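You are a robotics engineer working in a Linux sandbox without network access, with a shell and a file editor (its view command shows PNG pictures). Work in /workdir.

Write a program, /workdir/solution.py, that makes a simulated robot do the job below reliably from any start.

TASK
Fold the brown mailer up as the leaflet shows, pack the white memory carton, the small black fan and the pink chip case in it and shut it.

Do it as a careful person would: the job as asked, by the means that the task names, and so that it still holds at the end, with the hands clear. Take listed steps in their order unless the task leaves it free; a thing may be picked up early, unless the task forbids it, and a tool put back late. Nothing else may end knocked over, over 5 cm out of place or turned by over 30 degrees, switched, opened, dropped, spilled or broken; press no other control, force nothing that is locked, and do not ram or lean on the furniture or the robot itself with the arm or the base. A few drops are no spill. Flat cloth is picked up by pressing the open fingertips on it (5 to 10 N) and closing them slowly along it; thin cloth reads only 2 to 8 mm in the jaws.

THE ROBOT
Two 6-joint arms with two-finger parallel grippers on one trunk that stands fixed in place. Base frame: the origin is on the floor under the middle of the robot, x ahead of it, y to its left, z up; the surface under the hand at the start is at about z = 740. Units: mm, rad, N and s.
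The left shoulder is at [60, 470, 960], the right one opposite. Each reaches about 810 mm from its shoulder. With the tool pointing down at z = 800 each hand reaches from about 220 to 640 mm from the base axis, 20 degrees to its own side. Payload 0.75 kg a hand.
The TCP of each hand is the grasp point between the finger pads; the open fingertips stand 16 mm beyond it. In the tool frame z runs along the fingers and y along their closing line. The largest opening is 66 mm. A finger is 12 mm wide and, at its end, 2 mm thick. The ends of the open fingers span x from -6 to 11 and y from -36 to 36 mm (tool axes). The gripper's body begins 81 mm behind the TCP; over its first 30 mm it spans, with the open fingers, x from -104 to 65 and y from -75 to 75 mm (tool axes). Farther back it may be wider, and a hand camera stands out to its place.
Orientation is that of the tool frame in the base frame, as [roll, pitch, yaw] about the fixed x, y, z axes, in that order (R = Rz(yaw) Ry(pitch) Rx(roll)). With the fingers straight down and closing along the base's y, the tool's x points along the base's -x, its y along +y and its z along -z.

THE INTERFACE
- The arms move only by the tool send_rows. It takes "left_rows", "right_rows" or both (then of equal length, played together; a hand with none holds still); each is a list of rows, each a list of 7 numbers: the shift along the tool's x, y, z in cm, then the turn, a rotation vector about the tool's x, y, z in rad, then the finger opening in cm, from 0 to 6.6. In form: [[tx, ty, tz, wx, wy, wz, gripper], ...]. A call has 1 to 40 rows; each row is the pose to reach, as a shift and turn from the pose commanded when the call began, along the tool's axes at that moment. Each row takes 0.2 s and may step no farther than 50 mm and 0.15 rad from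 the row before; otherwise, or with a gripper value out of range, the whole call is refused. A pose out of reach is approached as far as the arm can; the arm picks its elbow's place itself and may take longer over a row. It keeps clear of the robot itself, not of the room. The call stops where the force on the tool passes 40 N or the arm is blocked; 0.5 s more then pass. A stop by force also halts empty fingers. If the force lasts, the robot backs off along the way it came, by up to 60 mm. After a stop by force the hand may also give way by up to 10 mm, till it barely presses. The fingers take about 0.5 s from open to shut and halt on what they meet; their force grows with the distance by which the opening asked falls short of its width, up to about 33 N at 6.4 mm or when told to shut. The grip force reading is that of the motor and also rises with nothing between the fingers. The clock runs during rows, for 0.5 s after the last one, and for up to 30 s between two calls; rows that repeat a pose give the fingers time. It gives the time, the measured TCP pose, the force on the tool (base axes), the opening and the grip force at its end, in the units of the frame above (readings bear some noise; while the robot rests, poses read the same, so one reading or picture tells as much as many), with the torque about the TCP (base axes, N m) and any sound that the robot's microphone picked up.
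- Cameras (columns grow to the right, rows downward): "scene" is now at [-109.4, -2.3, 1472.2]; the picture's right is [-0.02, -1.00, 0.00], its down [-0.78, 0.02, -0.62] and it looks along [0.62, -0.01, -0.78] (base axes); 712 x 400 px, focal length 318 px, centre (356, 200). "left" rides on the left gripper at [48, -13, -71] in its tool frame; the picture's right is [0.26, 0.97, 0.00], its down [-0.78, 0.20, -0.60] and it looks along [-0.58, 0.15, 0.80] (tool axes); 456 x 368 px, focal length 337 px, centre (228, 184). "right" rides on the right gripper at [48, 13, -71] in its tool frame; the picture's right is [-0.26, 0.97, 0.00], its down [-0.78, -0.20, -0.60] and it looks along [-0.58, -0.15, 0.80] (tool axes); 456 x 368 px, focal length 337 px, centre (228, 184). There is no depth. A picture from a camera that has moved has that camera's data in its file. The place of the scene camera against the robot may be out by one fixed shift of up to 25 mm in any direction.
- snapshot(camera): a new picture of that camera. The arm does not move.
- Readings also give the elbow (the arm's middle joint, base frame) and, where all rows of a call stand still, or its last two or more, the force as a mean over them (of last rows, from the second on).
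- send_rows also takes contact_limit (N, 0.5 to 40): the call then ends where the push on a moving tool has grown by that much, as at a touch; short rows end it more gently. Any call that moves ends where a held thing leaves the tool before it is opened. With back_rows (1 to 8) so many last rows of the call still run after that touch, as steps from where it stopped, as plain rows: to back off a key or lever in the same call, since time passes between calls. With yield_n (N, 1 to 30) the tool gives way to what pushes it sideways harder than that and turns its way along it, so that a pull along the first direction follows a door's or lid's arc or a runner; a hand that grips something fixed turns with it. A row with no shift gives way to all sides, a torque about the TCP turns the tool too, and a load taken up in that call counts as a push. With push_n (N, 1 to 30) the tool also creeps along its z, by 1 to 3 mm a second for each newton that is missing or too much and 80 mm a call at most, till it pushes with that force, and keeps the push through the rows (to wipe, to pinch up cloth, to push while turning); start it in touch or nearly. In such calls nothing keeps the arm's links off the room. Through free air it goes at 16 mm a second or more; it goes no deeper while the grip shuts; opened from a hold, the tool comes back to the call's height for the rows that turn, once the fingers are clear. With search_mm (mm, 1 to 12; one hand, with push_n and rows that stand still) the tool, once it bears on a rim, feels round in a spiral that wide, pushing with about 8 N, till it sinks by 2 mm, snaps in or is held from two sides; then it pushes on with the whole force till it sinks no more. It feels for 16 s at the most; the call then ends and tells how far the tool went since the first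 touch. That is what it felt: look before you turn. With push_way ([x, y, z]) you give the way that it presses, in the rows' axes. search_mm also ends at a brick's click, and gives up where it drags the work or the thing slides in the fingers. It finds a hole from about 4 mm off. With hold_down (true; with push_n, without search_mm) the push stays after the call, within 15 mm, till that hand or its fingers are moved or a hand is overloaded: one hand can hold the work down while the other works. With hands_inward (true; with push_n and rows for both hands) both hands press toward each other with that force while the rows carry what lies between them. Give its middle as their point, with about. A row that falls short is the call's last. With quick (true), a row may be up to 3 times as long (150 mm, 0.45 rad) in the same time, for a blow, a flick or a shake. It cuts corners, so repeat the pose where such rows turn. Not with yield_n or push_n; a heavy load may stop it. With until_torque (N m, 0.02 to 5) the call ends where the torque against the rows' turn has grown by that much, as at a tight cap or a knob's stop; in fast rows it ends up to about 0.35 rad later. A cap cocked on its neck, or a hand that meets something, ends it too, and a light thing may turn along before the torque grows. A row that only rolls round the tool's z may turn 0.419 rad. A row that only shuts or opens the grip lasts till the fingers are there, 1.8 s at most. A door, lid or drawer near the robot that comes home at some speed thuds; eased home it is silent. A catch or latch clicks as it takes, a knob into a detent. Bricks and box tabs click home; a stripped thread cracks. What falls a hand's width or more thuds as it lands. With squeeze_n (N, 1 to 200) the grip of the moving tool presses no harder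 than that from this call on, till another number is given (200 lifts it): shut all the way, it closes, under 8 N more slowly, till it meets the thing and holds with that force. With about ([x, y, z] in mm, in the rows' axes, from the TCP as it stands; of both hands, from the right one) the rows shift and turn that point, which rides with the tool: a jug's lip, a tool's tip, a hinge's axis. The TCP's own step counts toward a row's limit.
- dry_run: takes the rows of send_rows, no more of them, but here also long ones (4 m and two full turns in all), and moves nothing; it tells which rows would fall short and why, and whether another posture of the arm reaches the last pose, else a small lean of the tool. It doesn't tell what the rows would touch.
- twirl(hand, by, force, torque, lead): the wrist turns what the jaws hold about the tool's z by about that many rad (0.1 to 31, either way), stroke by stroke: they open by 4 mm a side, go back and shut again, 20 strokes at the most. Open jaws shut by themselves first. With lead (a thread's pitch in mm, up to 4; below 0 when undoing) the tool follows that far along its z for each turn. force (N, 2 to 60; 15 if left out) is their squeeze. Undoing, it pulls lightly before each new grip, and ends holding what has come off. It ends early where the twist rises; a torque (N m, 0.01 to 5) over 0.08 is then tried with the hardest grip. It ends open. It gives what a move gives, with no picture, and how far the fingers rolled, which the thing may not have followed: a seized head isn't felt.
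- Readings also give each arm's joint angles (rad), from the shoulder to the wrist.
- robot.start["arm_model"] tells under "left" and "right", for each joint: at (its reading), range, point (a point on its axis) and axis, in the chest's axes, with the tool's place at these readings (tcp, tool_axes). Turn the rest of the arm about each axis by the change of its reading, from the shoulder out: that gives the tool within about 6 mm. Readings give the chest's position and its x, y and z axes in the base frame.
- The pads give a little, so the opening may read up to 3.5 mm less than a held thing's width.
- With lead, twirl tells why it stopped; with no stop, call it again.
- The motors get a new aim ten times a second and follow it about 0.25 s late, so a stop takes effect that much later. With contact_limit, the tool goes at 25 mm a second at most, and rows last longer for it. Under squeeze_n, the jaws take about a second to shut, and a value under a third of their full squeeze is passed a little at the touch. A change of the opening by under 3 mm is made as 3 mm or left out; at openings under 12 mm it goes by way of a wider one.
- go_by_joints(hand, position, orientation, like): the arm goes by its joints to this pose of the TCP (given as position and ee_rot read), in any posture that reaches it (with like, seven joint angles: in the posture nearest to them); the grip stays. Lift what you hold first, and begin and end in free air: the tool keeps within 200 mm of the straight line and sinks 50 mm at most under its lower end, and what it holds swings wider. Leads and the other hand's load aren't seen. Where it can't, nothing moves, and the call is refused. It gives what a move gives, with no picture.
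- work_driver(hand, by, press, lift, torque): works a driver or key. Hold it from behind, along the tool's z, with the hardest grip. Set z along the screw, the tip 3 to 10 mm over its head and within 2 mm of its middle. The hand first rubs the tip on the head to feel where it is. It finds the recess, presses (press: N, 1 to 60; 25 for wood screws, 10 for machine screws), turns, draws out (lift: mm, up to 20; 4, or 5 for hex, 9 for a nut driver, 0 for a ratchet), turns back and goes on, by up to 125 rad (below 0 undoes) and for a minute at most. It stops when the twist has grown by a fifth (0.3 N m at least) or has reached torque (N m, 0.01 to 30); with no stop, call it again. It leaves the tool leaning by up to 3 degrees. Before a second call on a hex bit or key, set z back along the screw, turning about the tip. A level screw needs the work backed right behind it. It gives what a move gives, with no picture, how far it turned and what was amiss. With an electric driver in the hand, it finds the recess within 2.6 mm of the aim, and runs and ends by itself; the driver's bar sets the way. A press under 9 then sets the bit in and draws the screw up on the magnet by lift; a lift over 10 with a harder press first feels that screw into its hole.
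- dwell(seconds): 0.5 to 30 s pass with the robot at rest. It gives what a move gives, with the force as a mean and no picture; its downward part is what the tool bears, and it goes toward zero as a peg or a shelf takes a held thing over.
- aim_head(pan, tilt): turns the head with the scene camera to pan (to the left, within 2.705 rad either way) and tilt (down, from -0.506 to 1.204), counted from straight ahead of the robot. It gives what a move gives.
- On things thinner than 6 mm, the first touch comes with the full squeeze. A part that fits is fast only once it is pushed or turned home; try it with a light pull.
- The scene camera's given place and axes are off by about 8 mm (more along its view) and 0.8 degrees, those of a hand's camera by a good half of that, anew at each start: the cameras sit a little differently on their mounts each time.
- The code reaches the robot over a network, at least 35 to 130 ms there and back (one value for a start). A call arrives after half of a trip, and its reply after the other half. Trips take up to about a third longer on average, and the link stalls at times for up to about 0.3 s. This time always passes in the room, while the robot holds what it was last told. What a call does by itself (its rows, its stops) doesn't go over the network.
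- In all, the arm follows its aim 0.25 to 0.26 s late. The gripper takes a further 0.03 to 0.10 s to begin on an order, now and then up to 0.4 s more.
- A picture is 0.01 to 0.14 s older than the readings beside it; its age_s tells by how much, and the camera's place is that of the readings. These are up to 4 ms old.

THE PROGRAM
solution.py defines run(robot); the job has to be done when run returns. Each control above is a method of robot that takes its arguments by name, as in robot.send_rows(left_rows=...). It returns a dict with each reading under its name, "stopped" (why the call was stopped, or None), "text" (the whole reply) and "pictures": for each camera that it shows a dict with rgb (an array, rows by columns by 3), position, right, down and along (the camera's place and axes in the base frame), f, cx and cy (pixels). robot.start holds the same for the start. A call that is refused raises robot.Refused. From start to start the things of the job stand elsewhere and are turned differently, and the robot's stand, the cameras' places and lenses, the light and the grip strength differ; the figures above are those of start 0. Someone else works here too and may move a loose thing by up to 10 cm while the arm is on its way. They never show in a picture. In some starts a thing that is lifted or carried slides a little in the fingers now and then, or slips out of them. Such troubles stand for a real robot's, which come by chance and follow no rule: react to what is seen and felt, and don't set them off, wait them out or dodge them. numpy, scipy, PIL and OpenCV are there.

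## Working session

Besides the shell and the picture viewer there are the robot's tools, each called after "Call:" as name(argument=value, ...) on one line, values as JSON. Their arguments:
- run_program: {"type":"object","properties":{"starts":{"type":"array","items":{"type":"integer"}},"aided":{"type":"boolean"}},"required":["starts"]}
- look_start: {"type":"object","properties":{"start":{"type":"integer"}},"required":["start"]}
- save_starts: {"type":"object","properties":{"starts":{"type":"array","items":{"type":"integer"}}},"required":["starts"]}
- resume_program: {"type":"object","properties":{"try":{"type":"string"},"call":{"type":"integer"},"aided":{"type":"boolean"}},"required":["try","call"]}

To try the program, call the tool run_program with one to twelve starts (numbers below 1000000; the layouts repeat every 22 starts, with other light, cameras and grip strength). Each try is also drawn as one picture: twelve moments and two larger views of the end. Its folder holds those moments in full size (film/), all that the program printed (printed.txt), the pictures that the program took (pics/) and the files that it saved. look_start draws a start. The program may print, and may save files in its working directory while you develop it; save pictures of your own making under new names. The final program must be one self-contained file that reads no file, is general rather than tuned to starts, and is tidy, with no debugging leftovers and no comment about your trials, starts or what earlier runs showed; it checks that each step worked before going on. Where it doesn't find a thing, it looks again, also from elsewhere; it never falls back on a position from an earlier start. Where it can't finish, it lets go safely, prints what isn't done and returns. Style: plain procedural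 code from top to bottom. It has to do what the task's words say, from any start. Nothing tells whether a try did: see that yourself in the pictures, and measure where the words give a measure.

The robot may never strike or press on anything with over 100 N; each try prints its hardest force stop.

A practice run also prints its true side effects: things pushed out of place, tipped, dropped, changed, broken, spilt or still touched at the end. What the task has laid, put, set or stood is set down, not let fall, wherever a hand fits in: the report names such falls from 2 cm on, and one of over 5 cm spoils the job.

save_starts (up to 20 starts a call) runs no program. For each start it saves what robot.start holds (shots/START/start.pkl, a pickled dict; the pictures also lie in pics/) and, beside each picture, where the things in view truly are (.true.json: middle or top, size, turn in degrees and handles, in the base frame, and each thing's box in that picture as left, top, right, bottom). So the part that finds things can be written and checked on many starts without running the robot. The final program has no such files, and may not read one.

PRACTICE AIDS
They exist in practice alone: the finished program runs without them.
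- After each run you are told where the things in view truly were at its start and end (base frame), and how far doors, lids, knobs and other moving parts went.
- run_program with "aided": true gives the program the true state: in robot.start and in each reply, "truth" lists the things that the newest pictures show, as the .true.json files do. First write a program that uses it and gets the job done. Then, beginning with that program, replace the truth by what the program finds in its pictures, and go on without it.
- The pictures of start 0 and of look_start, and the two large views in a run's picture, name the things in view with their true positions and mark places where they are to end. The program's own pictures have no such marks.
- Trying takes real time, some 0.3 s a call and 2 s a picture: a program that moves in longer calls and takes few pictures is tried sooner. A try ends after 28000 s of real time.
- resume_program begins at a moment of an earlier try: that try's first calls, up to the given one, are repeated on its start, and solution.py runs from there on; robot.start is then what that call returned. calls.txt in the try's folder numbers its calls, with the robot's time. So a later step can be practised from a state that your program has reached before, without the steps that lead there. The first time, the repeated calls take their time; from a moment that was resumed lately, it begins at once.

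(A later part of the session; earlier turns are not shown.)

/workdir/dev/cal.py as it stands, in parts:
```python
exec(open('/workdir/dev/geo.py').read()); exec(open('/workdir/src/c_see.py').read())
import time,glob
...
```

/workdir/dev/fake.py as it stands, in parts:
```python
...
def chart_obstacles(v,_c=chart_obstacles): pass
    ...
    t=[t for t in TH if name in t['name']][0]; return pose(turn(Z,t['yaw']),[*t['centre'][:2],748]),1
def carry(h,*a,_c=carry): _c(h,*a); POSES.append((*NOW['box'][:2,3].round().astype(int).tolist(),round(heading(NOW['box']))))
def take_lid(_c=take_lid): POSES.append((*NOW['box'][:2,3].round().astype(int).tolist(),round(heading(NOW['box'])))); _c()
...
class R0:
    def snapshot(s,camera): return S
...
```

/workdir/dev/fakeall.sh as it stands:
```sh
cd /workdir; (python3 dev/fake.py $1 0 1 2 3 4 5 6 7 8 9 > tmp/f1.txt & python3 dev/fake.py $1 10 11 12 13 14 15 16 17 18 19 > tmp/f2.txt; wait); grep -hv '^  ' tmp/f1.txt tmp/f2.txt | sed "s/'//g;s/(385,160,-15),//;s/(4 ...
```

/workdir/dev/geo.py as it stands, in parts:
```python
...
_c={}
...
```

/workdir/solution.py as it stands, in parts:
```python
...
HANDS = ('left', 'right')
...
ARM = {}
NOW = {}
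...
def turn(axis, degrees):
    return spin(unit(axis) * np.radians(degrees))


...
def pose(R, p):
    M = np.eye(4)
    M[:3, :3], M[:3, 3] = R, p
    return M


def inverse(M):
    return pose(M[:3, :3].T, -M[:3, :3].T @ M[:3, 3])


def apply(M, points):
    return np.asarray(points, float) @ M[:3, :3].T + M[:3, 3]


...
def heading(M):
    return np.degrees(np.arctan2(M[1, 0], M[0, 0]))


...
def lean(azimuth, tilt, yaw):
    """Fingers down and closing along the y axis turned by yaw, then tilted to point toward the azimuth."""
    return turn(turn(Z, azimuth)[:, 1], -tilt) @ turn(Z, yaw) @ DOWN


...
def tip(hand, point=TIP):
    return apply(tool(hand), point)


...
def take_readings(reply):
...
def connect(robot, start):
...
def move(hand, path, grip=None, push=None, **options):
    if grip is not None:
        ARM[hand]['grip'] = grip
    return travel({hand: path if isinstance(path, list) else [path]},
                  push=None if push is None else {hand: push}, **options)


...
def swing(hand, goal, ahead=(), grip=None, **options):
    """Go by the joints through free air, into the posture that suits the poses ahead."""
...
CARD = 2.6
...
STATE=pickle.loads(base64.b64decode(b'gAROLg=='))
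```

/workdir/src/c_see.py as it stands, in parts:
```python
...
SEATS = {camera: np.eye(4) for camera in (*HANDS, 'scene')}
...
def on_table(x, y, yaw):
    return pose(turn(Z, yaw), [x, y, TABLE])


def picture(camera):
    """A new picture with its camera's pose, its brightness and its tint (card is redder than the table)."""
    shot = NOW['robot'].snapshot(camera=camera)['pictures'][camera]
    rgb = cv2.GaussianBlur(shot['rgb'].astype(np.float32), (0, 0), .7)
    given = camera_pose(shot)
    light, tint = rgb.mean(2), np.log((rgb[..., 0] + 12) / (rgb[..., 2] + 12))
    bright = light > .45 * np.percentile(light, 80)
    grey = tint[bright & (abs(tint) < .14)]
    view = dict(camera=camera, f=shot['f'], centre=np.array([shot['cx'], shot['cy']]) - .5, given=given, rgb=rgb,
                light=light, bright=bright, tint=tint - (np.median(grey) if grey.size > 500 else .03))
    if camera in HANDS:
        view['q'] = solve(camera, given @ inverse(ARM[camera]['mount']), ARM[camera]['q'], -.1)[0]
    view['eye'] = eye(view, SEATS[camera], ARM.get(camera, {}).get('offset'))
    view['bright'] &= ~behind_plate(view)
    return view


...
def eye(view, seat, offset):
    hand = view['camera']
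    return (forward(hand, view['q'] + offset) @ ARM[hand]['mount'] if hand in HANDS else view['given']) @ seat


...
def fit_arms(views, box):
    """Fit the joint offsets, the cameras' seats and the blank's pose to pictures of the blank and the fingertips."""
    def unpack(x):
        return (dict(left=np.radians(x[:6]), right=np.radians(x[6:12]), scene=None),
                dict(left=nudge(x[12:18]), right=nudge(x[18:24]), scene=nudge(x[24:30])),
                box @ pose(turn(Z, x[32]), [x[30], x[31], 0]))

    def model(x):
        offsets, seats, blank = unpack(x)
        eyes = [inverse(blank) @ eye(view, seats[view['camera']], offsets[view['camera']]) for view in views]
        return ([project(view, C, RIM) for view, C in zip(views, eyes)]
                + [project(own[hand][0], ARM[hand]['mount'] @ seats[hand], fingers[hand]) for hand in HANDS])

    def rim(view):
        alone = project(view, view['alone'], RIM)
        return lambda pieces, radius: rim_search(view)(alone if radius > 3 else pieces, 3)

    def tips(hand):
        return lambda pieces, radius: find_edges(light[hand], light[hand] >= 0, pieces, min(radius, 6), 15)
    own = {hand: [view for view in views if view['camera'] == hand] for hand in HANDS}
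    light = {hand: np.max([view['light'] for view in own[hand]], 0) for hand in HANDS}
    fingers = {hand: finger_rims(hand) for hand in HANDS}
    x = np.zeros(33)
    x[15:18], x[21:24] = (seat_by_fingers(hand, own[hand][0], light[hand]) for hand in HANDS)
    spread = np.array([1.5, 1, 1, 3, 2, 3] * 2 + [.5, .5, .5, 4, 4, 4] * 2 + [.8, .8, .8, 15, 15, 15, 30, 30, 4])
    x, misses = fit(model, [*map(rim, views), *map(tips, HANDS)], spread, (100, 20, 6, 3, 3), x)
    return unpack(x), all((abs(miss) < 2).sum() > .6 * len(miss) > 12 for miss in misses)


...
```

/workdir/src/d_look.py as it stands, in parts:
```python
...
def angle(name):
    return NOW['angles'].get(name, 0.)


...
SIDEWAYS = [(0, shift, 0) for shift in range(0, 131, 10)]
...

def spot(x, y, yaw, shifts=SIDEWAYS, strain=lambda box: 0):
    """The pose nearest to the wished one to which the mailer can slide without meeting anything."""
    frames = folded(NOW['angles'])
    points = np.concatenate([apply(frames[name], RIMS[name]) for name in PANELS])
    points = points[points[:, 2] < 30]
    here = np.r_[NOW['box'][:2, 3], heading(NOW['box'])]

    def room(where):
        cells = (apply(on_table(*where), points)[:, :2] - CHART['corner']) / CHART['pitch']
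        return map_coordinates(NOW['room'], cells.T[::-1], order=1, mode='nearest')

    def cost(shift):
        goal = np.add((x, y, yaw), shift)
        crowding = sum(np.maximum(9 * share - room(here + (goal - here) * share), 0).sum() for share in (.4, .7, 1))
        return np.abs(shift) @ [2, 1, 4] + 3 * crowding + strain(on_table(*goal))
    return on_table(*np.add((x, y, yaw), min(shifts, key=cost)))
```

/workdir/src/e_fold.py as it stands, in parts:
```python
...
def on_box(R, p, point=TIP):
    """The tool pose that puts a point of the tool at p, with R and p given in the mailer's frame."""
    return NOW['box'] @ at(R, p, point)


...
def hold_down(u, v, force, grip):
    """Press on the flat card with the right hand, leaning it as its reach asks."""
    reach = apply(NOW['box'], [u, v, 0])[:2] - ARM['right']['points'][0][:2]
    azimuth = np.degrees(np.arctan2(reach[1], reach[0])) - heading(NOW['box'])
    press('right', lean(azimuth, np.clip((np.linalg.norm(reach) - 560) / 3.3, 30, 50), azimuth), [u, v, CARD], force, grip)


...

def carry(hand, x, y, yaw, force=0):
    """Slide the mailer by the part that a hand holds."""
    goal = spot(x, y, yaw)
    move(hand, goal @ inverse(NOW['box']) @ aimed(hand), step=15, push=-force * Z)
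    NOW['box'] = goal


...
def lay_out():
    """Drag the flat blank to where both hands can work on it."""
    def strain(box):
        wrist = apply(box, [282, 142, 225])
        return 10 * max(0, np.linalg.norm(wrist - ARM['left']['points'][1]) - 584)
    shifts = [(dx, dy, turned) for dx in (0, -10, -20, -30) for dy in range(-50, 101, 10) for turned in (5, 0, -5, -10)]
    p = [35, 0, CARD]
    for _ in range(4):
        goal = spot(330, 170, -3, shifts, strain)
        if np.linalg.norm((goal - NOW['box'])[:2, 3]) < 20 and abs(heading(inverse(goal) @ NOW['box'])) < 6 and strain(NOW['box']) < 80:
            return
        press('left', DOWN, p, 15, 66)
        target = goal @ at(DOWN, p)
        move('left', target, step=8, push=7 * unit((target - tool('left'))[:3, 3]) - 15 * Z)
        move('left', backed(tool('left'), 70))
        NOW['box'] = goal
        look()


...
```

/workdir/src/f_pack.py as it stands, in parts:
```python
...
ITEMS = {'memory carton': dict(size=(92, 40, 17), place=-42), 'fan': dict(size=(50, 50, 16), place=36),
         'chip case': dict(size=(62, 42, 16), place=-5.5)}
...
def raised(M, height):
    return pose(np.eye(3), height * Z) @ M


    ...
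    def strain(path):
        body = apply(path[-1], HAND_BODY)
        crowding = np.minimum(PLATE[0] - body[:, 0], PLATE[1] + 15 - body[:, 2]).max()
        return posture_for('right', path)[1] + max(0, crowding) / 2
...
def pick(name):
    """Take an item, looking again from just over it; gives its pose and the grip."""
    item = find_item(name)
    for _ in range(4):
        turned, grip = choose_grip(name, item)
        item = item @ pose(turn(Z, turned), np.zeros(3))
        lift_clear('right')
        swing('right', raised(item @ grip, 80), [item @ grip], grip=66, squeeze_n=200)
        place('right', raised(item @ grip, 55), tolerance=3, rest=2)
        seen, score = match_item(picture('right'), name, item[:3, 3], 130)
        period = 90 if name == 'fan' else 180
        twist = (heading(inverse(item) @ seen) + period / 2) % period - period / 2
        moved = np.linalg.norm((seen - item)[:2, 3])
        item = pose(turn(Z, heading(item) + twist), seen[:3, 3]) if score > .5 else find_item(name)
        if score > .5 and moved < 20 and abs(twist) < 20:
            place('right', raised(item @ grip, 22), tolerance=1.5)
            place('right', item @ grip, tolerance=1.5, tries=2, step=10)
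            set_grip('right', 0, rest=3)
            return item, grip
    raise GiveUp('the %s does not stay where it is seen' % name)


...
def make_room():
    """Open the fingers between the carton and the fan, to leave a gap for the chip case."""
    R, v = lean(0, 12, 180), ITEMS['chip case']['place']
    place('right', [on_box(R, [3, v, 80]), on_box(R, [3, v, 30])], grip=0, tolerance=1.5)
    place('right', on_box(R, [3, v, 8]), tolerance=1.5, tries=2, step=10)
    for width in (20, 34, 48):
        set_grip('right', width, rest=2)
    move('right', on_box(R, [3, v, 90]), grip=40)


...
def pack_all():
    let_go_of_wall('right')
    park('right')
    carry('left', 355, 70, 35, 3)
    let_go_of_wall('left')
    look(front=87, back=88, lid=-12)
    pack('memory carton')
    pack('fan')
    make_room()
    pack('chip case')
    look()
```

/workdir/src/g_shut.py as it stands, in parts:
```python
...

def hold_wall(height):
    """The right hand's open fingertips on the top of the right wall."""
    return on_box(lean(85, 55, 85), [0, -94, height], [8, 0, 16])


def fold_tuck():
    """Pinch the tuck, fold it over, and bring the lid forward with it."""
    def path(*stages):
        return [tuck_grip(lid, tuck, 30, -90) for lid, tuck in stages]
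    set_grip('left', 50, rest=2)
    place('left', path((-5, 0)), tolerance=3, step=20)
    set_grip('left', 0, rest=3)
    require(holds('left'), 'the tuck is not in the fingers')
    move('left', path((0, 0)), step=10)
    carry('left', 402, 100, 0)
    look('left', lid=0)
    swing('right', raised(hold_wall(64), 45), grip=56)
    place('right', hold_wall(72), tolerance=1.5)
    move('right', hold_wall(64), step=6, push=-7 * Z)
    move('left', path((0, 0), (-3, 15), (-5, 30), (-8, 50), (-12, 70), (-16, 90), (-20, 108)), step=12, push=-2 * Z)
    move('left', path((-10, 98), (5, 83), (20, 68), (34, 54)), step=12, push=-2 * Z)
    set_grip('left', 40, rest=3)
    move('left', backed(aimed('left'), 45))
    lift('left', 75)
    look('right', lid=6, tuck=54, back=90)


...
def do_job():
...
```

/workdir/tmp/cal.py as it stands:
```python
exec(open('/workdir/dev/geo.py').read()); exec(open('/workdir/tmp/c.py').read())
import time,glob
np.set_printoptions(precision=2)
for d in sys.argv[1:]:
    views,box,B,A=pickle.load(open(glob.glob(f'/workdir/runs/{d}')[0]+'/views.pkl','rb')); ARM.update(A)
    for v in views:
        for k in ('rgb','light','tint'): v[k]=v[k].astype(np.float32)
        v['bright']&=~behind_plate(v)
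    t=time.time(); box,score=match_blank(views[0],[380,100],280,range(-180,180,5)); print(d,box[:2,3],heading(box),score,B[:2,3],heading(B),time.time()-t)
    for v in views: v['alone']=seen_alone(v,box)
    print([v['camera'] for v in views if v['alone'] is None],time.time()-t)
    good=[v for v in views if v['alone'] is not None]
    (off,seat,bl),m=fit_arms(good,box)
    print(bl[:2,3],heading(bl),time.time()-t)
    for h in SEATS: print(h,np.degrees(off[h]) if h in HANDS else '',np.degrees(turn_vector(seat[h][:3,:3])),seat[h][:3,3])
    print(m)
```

```bash
cd /workdir && python3 - <<'EOF'
s=open('src/d_look.py').read()
s=s.replace("def spot(x, y, yaw, shifts=SIDEWAYS, strain=lambda box: 0):\n    \"\"\"The pose nearest to the wished one to which the mailer can slide without meeting anything.\"\"\"",
"""def overreach(box, hand, wrist):
    return max(0, np.linalg.norm(apply(box, wrist) - ARM[hand]['points'][1]) - 584)


def spot(x, y, yaw, shifts=SIDEWAYS, wrist=None):
    \"\"\"The pose nearest to the wished one to which the mailer slides freely, and at which a hand reaches its work.\"\"\"""")
s=s.replace("3 * crowding + strain(on_table(*goal))","3 * crowding + (10 * overreach(on_table(*goal), *wrist) if wrist else 0)")
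open('src/d_look.py','w').write(s)
s=open('src/e_fold.py').read()
s=s.replace("""    def strain(box):
        wrist = apply(box, [282, 142, 225])
        return 10 * max(0, np.linalg.norm(wrist - ARM['left']['points'][1]) - 584)
""","").replace("    p = [35, 0, CARD]\n","    p, wrist = [35, 0, CARD], ('left', [282, 142, 225])\n").replace("shifts, strain)","shifts, wrist)").replace("""        if np.linalg.norm((goal - NOW['box'])[:2, 3]) < 20 and abs(heading(inverse(goal) @ NOW['box'])) < 6 and strain(NOW['box']) < 80:
""","""        rest = inverse(goal) @ NOW['box']
        if np.linalg.norm(rest[:2, 3]) < 20 and abs(heading(rest)) < 6 and overreach(NOW['box'], *wrist) < 8:
""").replace("def carry(hand, x, y, yaw, force=0):","def carry(hand, x, y, yaw, force=0, **leeway):").replace("    goal = spot(x, y, yaw)\n","    goal = spot(x, y, yaw, **leeway)\n")
open('src/e_fold.py','w').write(s)
s=open('src/f_pack.py').read()
s=s.replace("carry('left', 355, 70, 35, 3)","carry('left', 355, 65, 35, 3, wrist=('right', [-78, 36, 206]),\n          shifts=[(dx, dy, turned) for dx in (0, -10, -20) for dy in range(0, 81, 8) for turned in (0, -8, -16)])").replace("R, v = lean(0, 12, 180)","R, v = lean(0, 18, 180)")
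open('src/f_pack.py','w').write(s)
s=open('src/g_shut.py').read()
s=s.replace("""def hold_wall(height):
    \"\"\"The right hand's open fingertips on the top of the right wall.\"\"\"
    return on_box(lean(85, 55, 85), [0, -94, height], [8, 0, 16])
""","""def hold_wall():
    \"\"\"Press the right hand's open fingertips on the top of the right wall.\"\"\"
    beside, over, on = (on_box(lean(85, 55, 85), p, [8, 0, 16]) for p in ([0, -135, 100], [0, -94, 72], [0, -94, 64]))
    swing('right', beside, [on], grip=56)
    place('right', over, tolerance=1.5)
    move('right', on, step=6, push=-7 * Z)
""").replace("""    swing('right', raised(hold_wall(64), 45), grip=56)
    place('right', hold_wall(72), tolerance=1.5)
    move('right', hold_wall(64), step=6, push=-7 * Z)
""","    hold_wall()\n")
open('src/g_shut.py','w').write(s)
s=open('src/c_see.py').read()
s=s.replace("""def picture(camera):
    \"\"\"A new picture with its camera's pose, its brightness and its tint (card is redder than the table).\"\"\"
    shot = NOW['robot'].snapshot(camera=camera)['pictures'][camera]
""","""def picture(camera):
    return view_of(camera, NOW['robot'].snapshot(camera=camera)['pictures'][camera])


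def view_of(camera, shot):
    \"\"\"A picture with its camera's pose, its brightness and its tint (card is redder than the table).\"\"\"
""")
s=s.replace("""    return unpack(x), all((abs(miss) < 2).sum() > .6 * len(miss) > 12 for miss in misses)
""","""    agreeing = [(abs(miss) < 2).sum() > max(10, .6 * len(miss)) for miss in misses]
    return unpack(x), agreeing[0] and sum(agreeing) >= len(agreeing) - 1
""")
open('src/c_see.py','w').write(s)
s=open('dev/fake.py').read()
s=s.replace("def carry(h,*a,_c=carry): _c(h,*a);","def carry(h,*a,_c=carry,**k): _c(h,*a,**k);")
open('dev/fake.py','w').write(s)
EOF
cat > dev/h2.py <<'EOF'

# ======== dev harness 2: logs every move, keeps the looks; AID says which parts use the truth
import pickle, sys, time, os, traceback
np.set_printoptions(precision=1,suppress=True,linewidth=220)
DBG=dict(n=0,S={},A={},T={},G=np.eye(4),shown={},k=0,B=None)
def say(*a): print(DBG['n'],*a,file=DBG['out'],flush=True)
def mine(n):
    n=n[13:].replace(' wall top',' top').replace(' wall','').replace(' flap','').replace('lid wing','wing'); return n
def short(n):
    w=n.split(); return {'front':'fw','back':'bw','lid':'lid','tuck':'tk'}.get(n) or w[0][0].upper()+w[1][0]
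def note(r):
    for t in r.get('truth') or []:
        if 'now' in t and t['name'].startswith('brown'): DBG['A'][mine(t['name'])]=t['now']
        elif t['name']=='brown mailer': DBG['B']=pose(turn(Z,t['yaw']+90),[t['centre'][0],t['centre'][1],740]); DBG['m']=t
        else: DBG['T'][t['name']]=t
class Spy:
    def __init__(s,r): s.r=r; s.start=r.start; s.Refused=r.Refused
    def __getattr__(s,k):
        def f(**kw):
            keep(); r=getattr(s.r,k)(**kw); DBG['n']+=1; note(r)
            if k=='snapshot': DBG['shot']=r['pictures'][kw['camera']]
            if r.get('stopped') or 'short' in r['text']: say('STOP',where(),str(r.get('stopped'))[:90],[l[40:170] for l in r['text'].split('\n') if 'short' in l])
            for l in r['text'].split('\n'):
                if 'heard' in l: say('HEARD',l[-60:])
            return r
        return f
def keep(): DBG['S'][DBG['n']]=pickle.dumps((ARM,{k:v for k,v in NOW.items() if k not in('robot','reply','room','blue')},SEATS,DBG['G']))
def where():
    f=sys._getframe(1)
    while f and f.f_code.co_name in('where','f','send','travel','move','place','lift','leave','set_grip','swing','wait','st','press','unload','carry','look','track','picture','match_item','<listcomp>'): f=f.f_back
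    return '%s:%d'%(f.f_code.co_name,f.f_lineno-f.f_code.co_firstlineno)
def delta():
    d={k:v for k,v in DBG['A'].items() if abs(v-DBG['shown'].get(k,0))>=2.5}; DBG['shown'].update(d)
    return ' '.join('%s=%.0f'%(short(k),v) for k,v in d.items())
def slip():
    if DBG['B'] is None: return ''
    E=inverse(NOW['box'])@DBG['G']@DBG['B']; e=(round(E[0,3]),round(E[1,3]),round(heading(E)),DBG['m']['tilt'])
    return 'box%d,%d,%d,t%d'%e if max(map(abs,e))>1 else ''
def st(h,tag=''):
    if 'box' not in NOW: return
    B=NOW['box']; r=NOW['reply']
    say(where()+tag,h[0],'%.0f,%.0f,%.0f'%tuple(apply(inverse(B),tip(h))),'g%.1f/%.0f'%(r[h+'_gripper_width'],r[h+'_grasp_force']),'F%.0f,%.0f,%.0f'%tuple(np.array(r[h+'_force'])@B[:3,:3]),delta(),slip())
def send(commands,_f=send,**o):
    r=_f(commands,**o); DBG['h']=list(commands)[0]; w=where()
    quiet=sys._getframe(1).f_code.co_name=='travel' and 'place' in [sys._getframe(k).f_code.co_name for k in (2,3)]
    if not quiet and (not w.startswith(('park','stand_back','calib')) or delta_pending()): st(DBG['h'])
    return r
def delta_pending(): return any(abs(v-DBG['shown'].get(k,0))>=2.5 for k,v in DBG['A'].items())
def place(hand,path,_f=place,**o):
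    r=_f(hand,path,**o); st(hand,'e%.1f'%r); return r
def wait(seconds,_f=wait): _f(seconds); st(DBG['h'],'w')
def picture(camera,_f=picture):
    v=_f(camera); s=dict(DBG['shot']); s['rgb']=cv2.imencode('.png',s['rgb'])[1]; v['shot']=s; return v
def dump(kind,views,**k):
    DBG['k']+=1
    pickle.dump(dict(kind=kind,where=where(),n=DBG['n'],shots=[(v['camera'],v['shot']) for v in views],ARM=ARM,SEATS=SEATS,box=NOW.get('box'),angles=dict(NOW.get('angles',{})),
        true_box=None if DBG['B'] is None else DBG['G']@DBG['B'],true_angles=dict(DBG['A']),things=DBG['T'],G=DBG['G'],tilt=DBG.get('m',{}).get('tilt'),**k),open('look%03d.pkl'%DBG['k'],'wb'))
def calibrate(_f=calibrate):
    _f()
    if DBG['B'] is not None: DBG['G']=NOW['box']@inverse(DBG['B'])
    say('CAL t',NOW['reply']['t'],NOW['box'][:2,3],round(heading(NOW['box']),1),'G',None if DBG['B'] is None else ((NOW['box']-DBG['B'])[:2,3],round(heading(DBG['G']),1)),*[np.degrees(ARM[h]['offset']) for h in HANDS])
def track(views,doubtful,*a,_f=track,**k):
    dump('look',views,doubtful=doubtful); before=slip(); r=True; t=time.time()
    if 'track' in AID: NOW['box']=DBG['G']@DBG['B']; NOW['angles'].update(DBG['A'])
    else: r=_f(views,doubtful,*a,**k)
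    err=' '.join('%s%+.0f'%(short(n),angle(n)-v) for n,v in DBG['A'].items() if abs(angle(n)-v)>4)
    say('LOOK',DBG['k'],where(),'t%.0f'%NOW['reply']['t'],'(%.0f,%.0f,%.0f)'%(*NOW['box'][:2,3],heading(NOW['box'])),'was',before,' '.join('%s=%.0f'%(short(n),angle(n)) for n in doubtful),'| err',slip(),err,r,'%.0fs'%(time.time()-t)); return r
def true_item(name):
    t=[t for k,t in DBG['T'].items() if name in k]
    return DBG['G']@pose(turn(Z,t[0]['yaw']),[*t[0]['centre'][:2],t[0]['foot_top_z'][0]]) if t else None
def match_item(view,name,near,reach,*a,_f=match_item):
    dump('item',[view],name=name,near=near,reach=reach); T=true_item(name)
    M,s=(T,1) if 'item' in AID else _f(view,name,near,reach,*a)
    say('ITEM',DBG['k'],where(),name,M[:3,3],round(heading(M)),'%.2f'%s,'err',None if T is None else ((M-T)[:3,3],round((heading(M)-heading(T)+45)%90-45))); return M,s
def pack(name,_f=pack):
    _f(name); v=picture('right'); dump('packed',[v],name=name)
    if DBG['B'] is not None: say('PACKED',*['%s %s %.0f t%s'%(n[0],(inverse(DBG['G']@DBG['B'])@true_item(n))[:3,3],heading(inverse(DBG['G']@DBG['B'])@true_item(n)),[t['tilt'] for k,t in DBG['T'].items() if n in k][0]) for n in ITEMS if true_item(n) is not None])
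def run(robot,_f=globals().get('run')):
    DBG['out']=open('out.txt','w'); note(robot.start); robot=Spy(robot)
    try:
        if STATE:
            DBG['n']=STATE[0]; a,n,s,DBG['G']=pickle.loads(STATE[1]); ARM.update(a); NOW.update(n); SEATS.update(s); NOW['robot']=robot; NOW['reply']=robot.start
            if 'left_position' in robot.start: take_readings(robot.start)
            chart_obstacles(picture('scene')); resume()
        elif _f: _f(robot)
        else: connect(robot,robot.start); do_job(); say('DONE')
    except GiveUp as e: say('GIVEUP',e,[f.name for f in traceback.extract_tb(sys.exc_info()[2])][1:]); print('GIVEUP',e)
    finally:
        say('END t',NOW['reply']['t'],' '.join('%s=%.0f'%(short(k),v) for k,v in DBG['A'].items())); keep(); pickle.dump(DBG['S'],open('states.pkl','wb'))
EOF
sed -i "s/            picture('right')\n//" src/f_pack.py; python3 - <<'EOF'
s=open('/workdir/src/f_pack.py').read().replace("            picture('right')\n",""); open('/workdir/src/f_pack.py','w').write(s)
EOF
cat > dev/mk.py <<'EOF'
# mk.py [aid=track,item] [extra files] [@run_start:call]: build solution.py (dev) = src/* + harness
import sys,pickle,glob,base64
S=None; AID=[]; src=''.join(open(f).read()+'\n' for f in sorted(glob.glob('/workdir/src/*.py')))+open('/workdir/dev/h2.py').read()
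for a in sys.argv[1:]:
    if a[0]=='@':
        r,n=a[1:].split(':'); S=(int(n),pickle.load(open(f'/workdir/runs/{r}/states.pkl','rb'))[int(n)])
    elif a.startswith('aid='): AID=a[4:].split(',')
    else: src+=open(f'/workdir/dev/{a}.py').read()+'\n'
open('/workdir/solution.py','w').write(src+'AID=%r\nimport base64\nSTATE=pickle.loads(base64.b64decode(%r))\n'%(AID,base64.b64encode(pickle.dumps(S))))
EOF
python3 dev/fake.py 9 16 | head -30; python3 dev/cal.py 065_start19 | tail -3; python3 dev/mk.py aid=track,item && python3 -c "import ast;ast.parse(open('solution.py').read())"
```

```text
9 t 659 [(330,210,-3),(385,220,-15),(415,210,-24),(395,210,-22),(345,120,0),(365,115,-5),(345,89,35),('m',23,0),('f',23,0),('c',23,0),(360,115,-5),(402,130,0)]
    press<hold_down<take_lid right table 18
    press<hold_down<crease_front right plate 10
    press<hold_down<crease_front right table 12
    crease_front<fold_walls<do_job right plate 0
    crease_front<fold_walls<do_job right table 22
    press<hold_down<raise_back right table 11
    take_front<fold_walls<do_job left jump 0.47 q5 0.23
    fold_back_ear<fold_side<fold_sides right table 19
    fold_back_ear<fold_side<fold_sides left table 29
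    pack<pack_all<do_job right plate 5
    set_grip<pack<pack_all right plate 5
16 t 663 [(330,220,-3),(385,230,-15),(415,220,-24),(395,220,-22),(345,110,0),(365,105,-5),(335,89,35),('m',18,0),('f',18,2),('c',18,0),(360,95,-5),(402,100,0)]
    press<hold_down<take_lid right table 13
    take_lid<take_lid<fold_walls right table 28
    press<hold_down<crease_front right plate 9
    press<hold_down<crease_front right table 7
    crease_front<fold_walls<do_job right plate -2
    crease_front<fold_walls<do_job right table 17
    press<hold_down<raise_back right table 6
    raise_back<fold_walls<do_job right table 26
    take_front<fold_walls<do_job left jump 0.46 q5 -0.20
    fold_front_ear<fold_side<fold_sides right limit q2
    fold_back_ear<fold_side<fold_sides right table 18
    fold_back_ear<fold_side<fold_sides left table 29
    pack<pack_all<do_job right plate 5
    set_grip<pack<pack_all right plate 5
right [-1.38 -0.49  0.55  2.06  0.57 -0.98] [-0.01 -0.23 -0.06] [-2.91  1.54 -0.32]
scene  [ 0.57 -0.3   0.76] [ -6.32  10.43 -10.61]
True
```

```bash
cd /workdir && sed -i 's|np.clip((np.linalg.norm(reach) - 560) / 3.3, 30, 50)|np.clip((np.linalg.norm(reach) - 560) / 3.5, 30, 45)|' src/e_fold.py && python3 dev/fake.py 16 | head -8 && python3 dev/mk.py aid=track,item
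```

```text
16 t 662 [(330,220,-3),(385,230,-15),(415,220,-24),(395,220,-22),(345,110,0),(365,105,-5),(335,89,35),('m',18,0),('f',18,2),('c',18,0),(360,95,-5),(402,100,0)]
    press<hold_down<take_lid right table 18
    press<hold_down<crease_front right plate 11
    press<hold_down<crease_front right table 14
    crease_front<fold_walls<do_job right plate 0
    crease_front<fold_walls<do_job right table 24
    press<hold_down<raise_back right table 14
    take_front<fold_walls<do_job left jump 0.46 q5 -0.20
```

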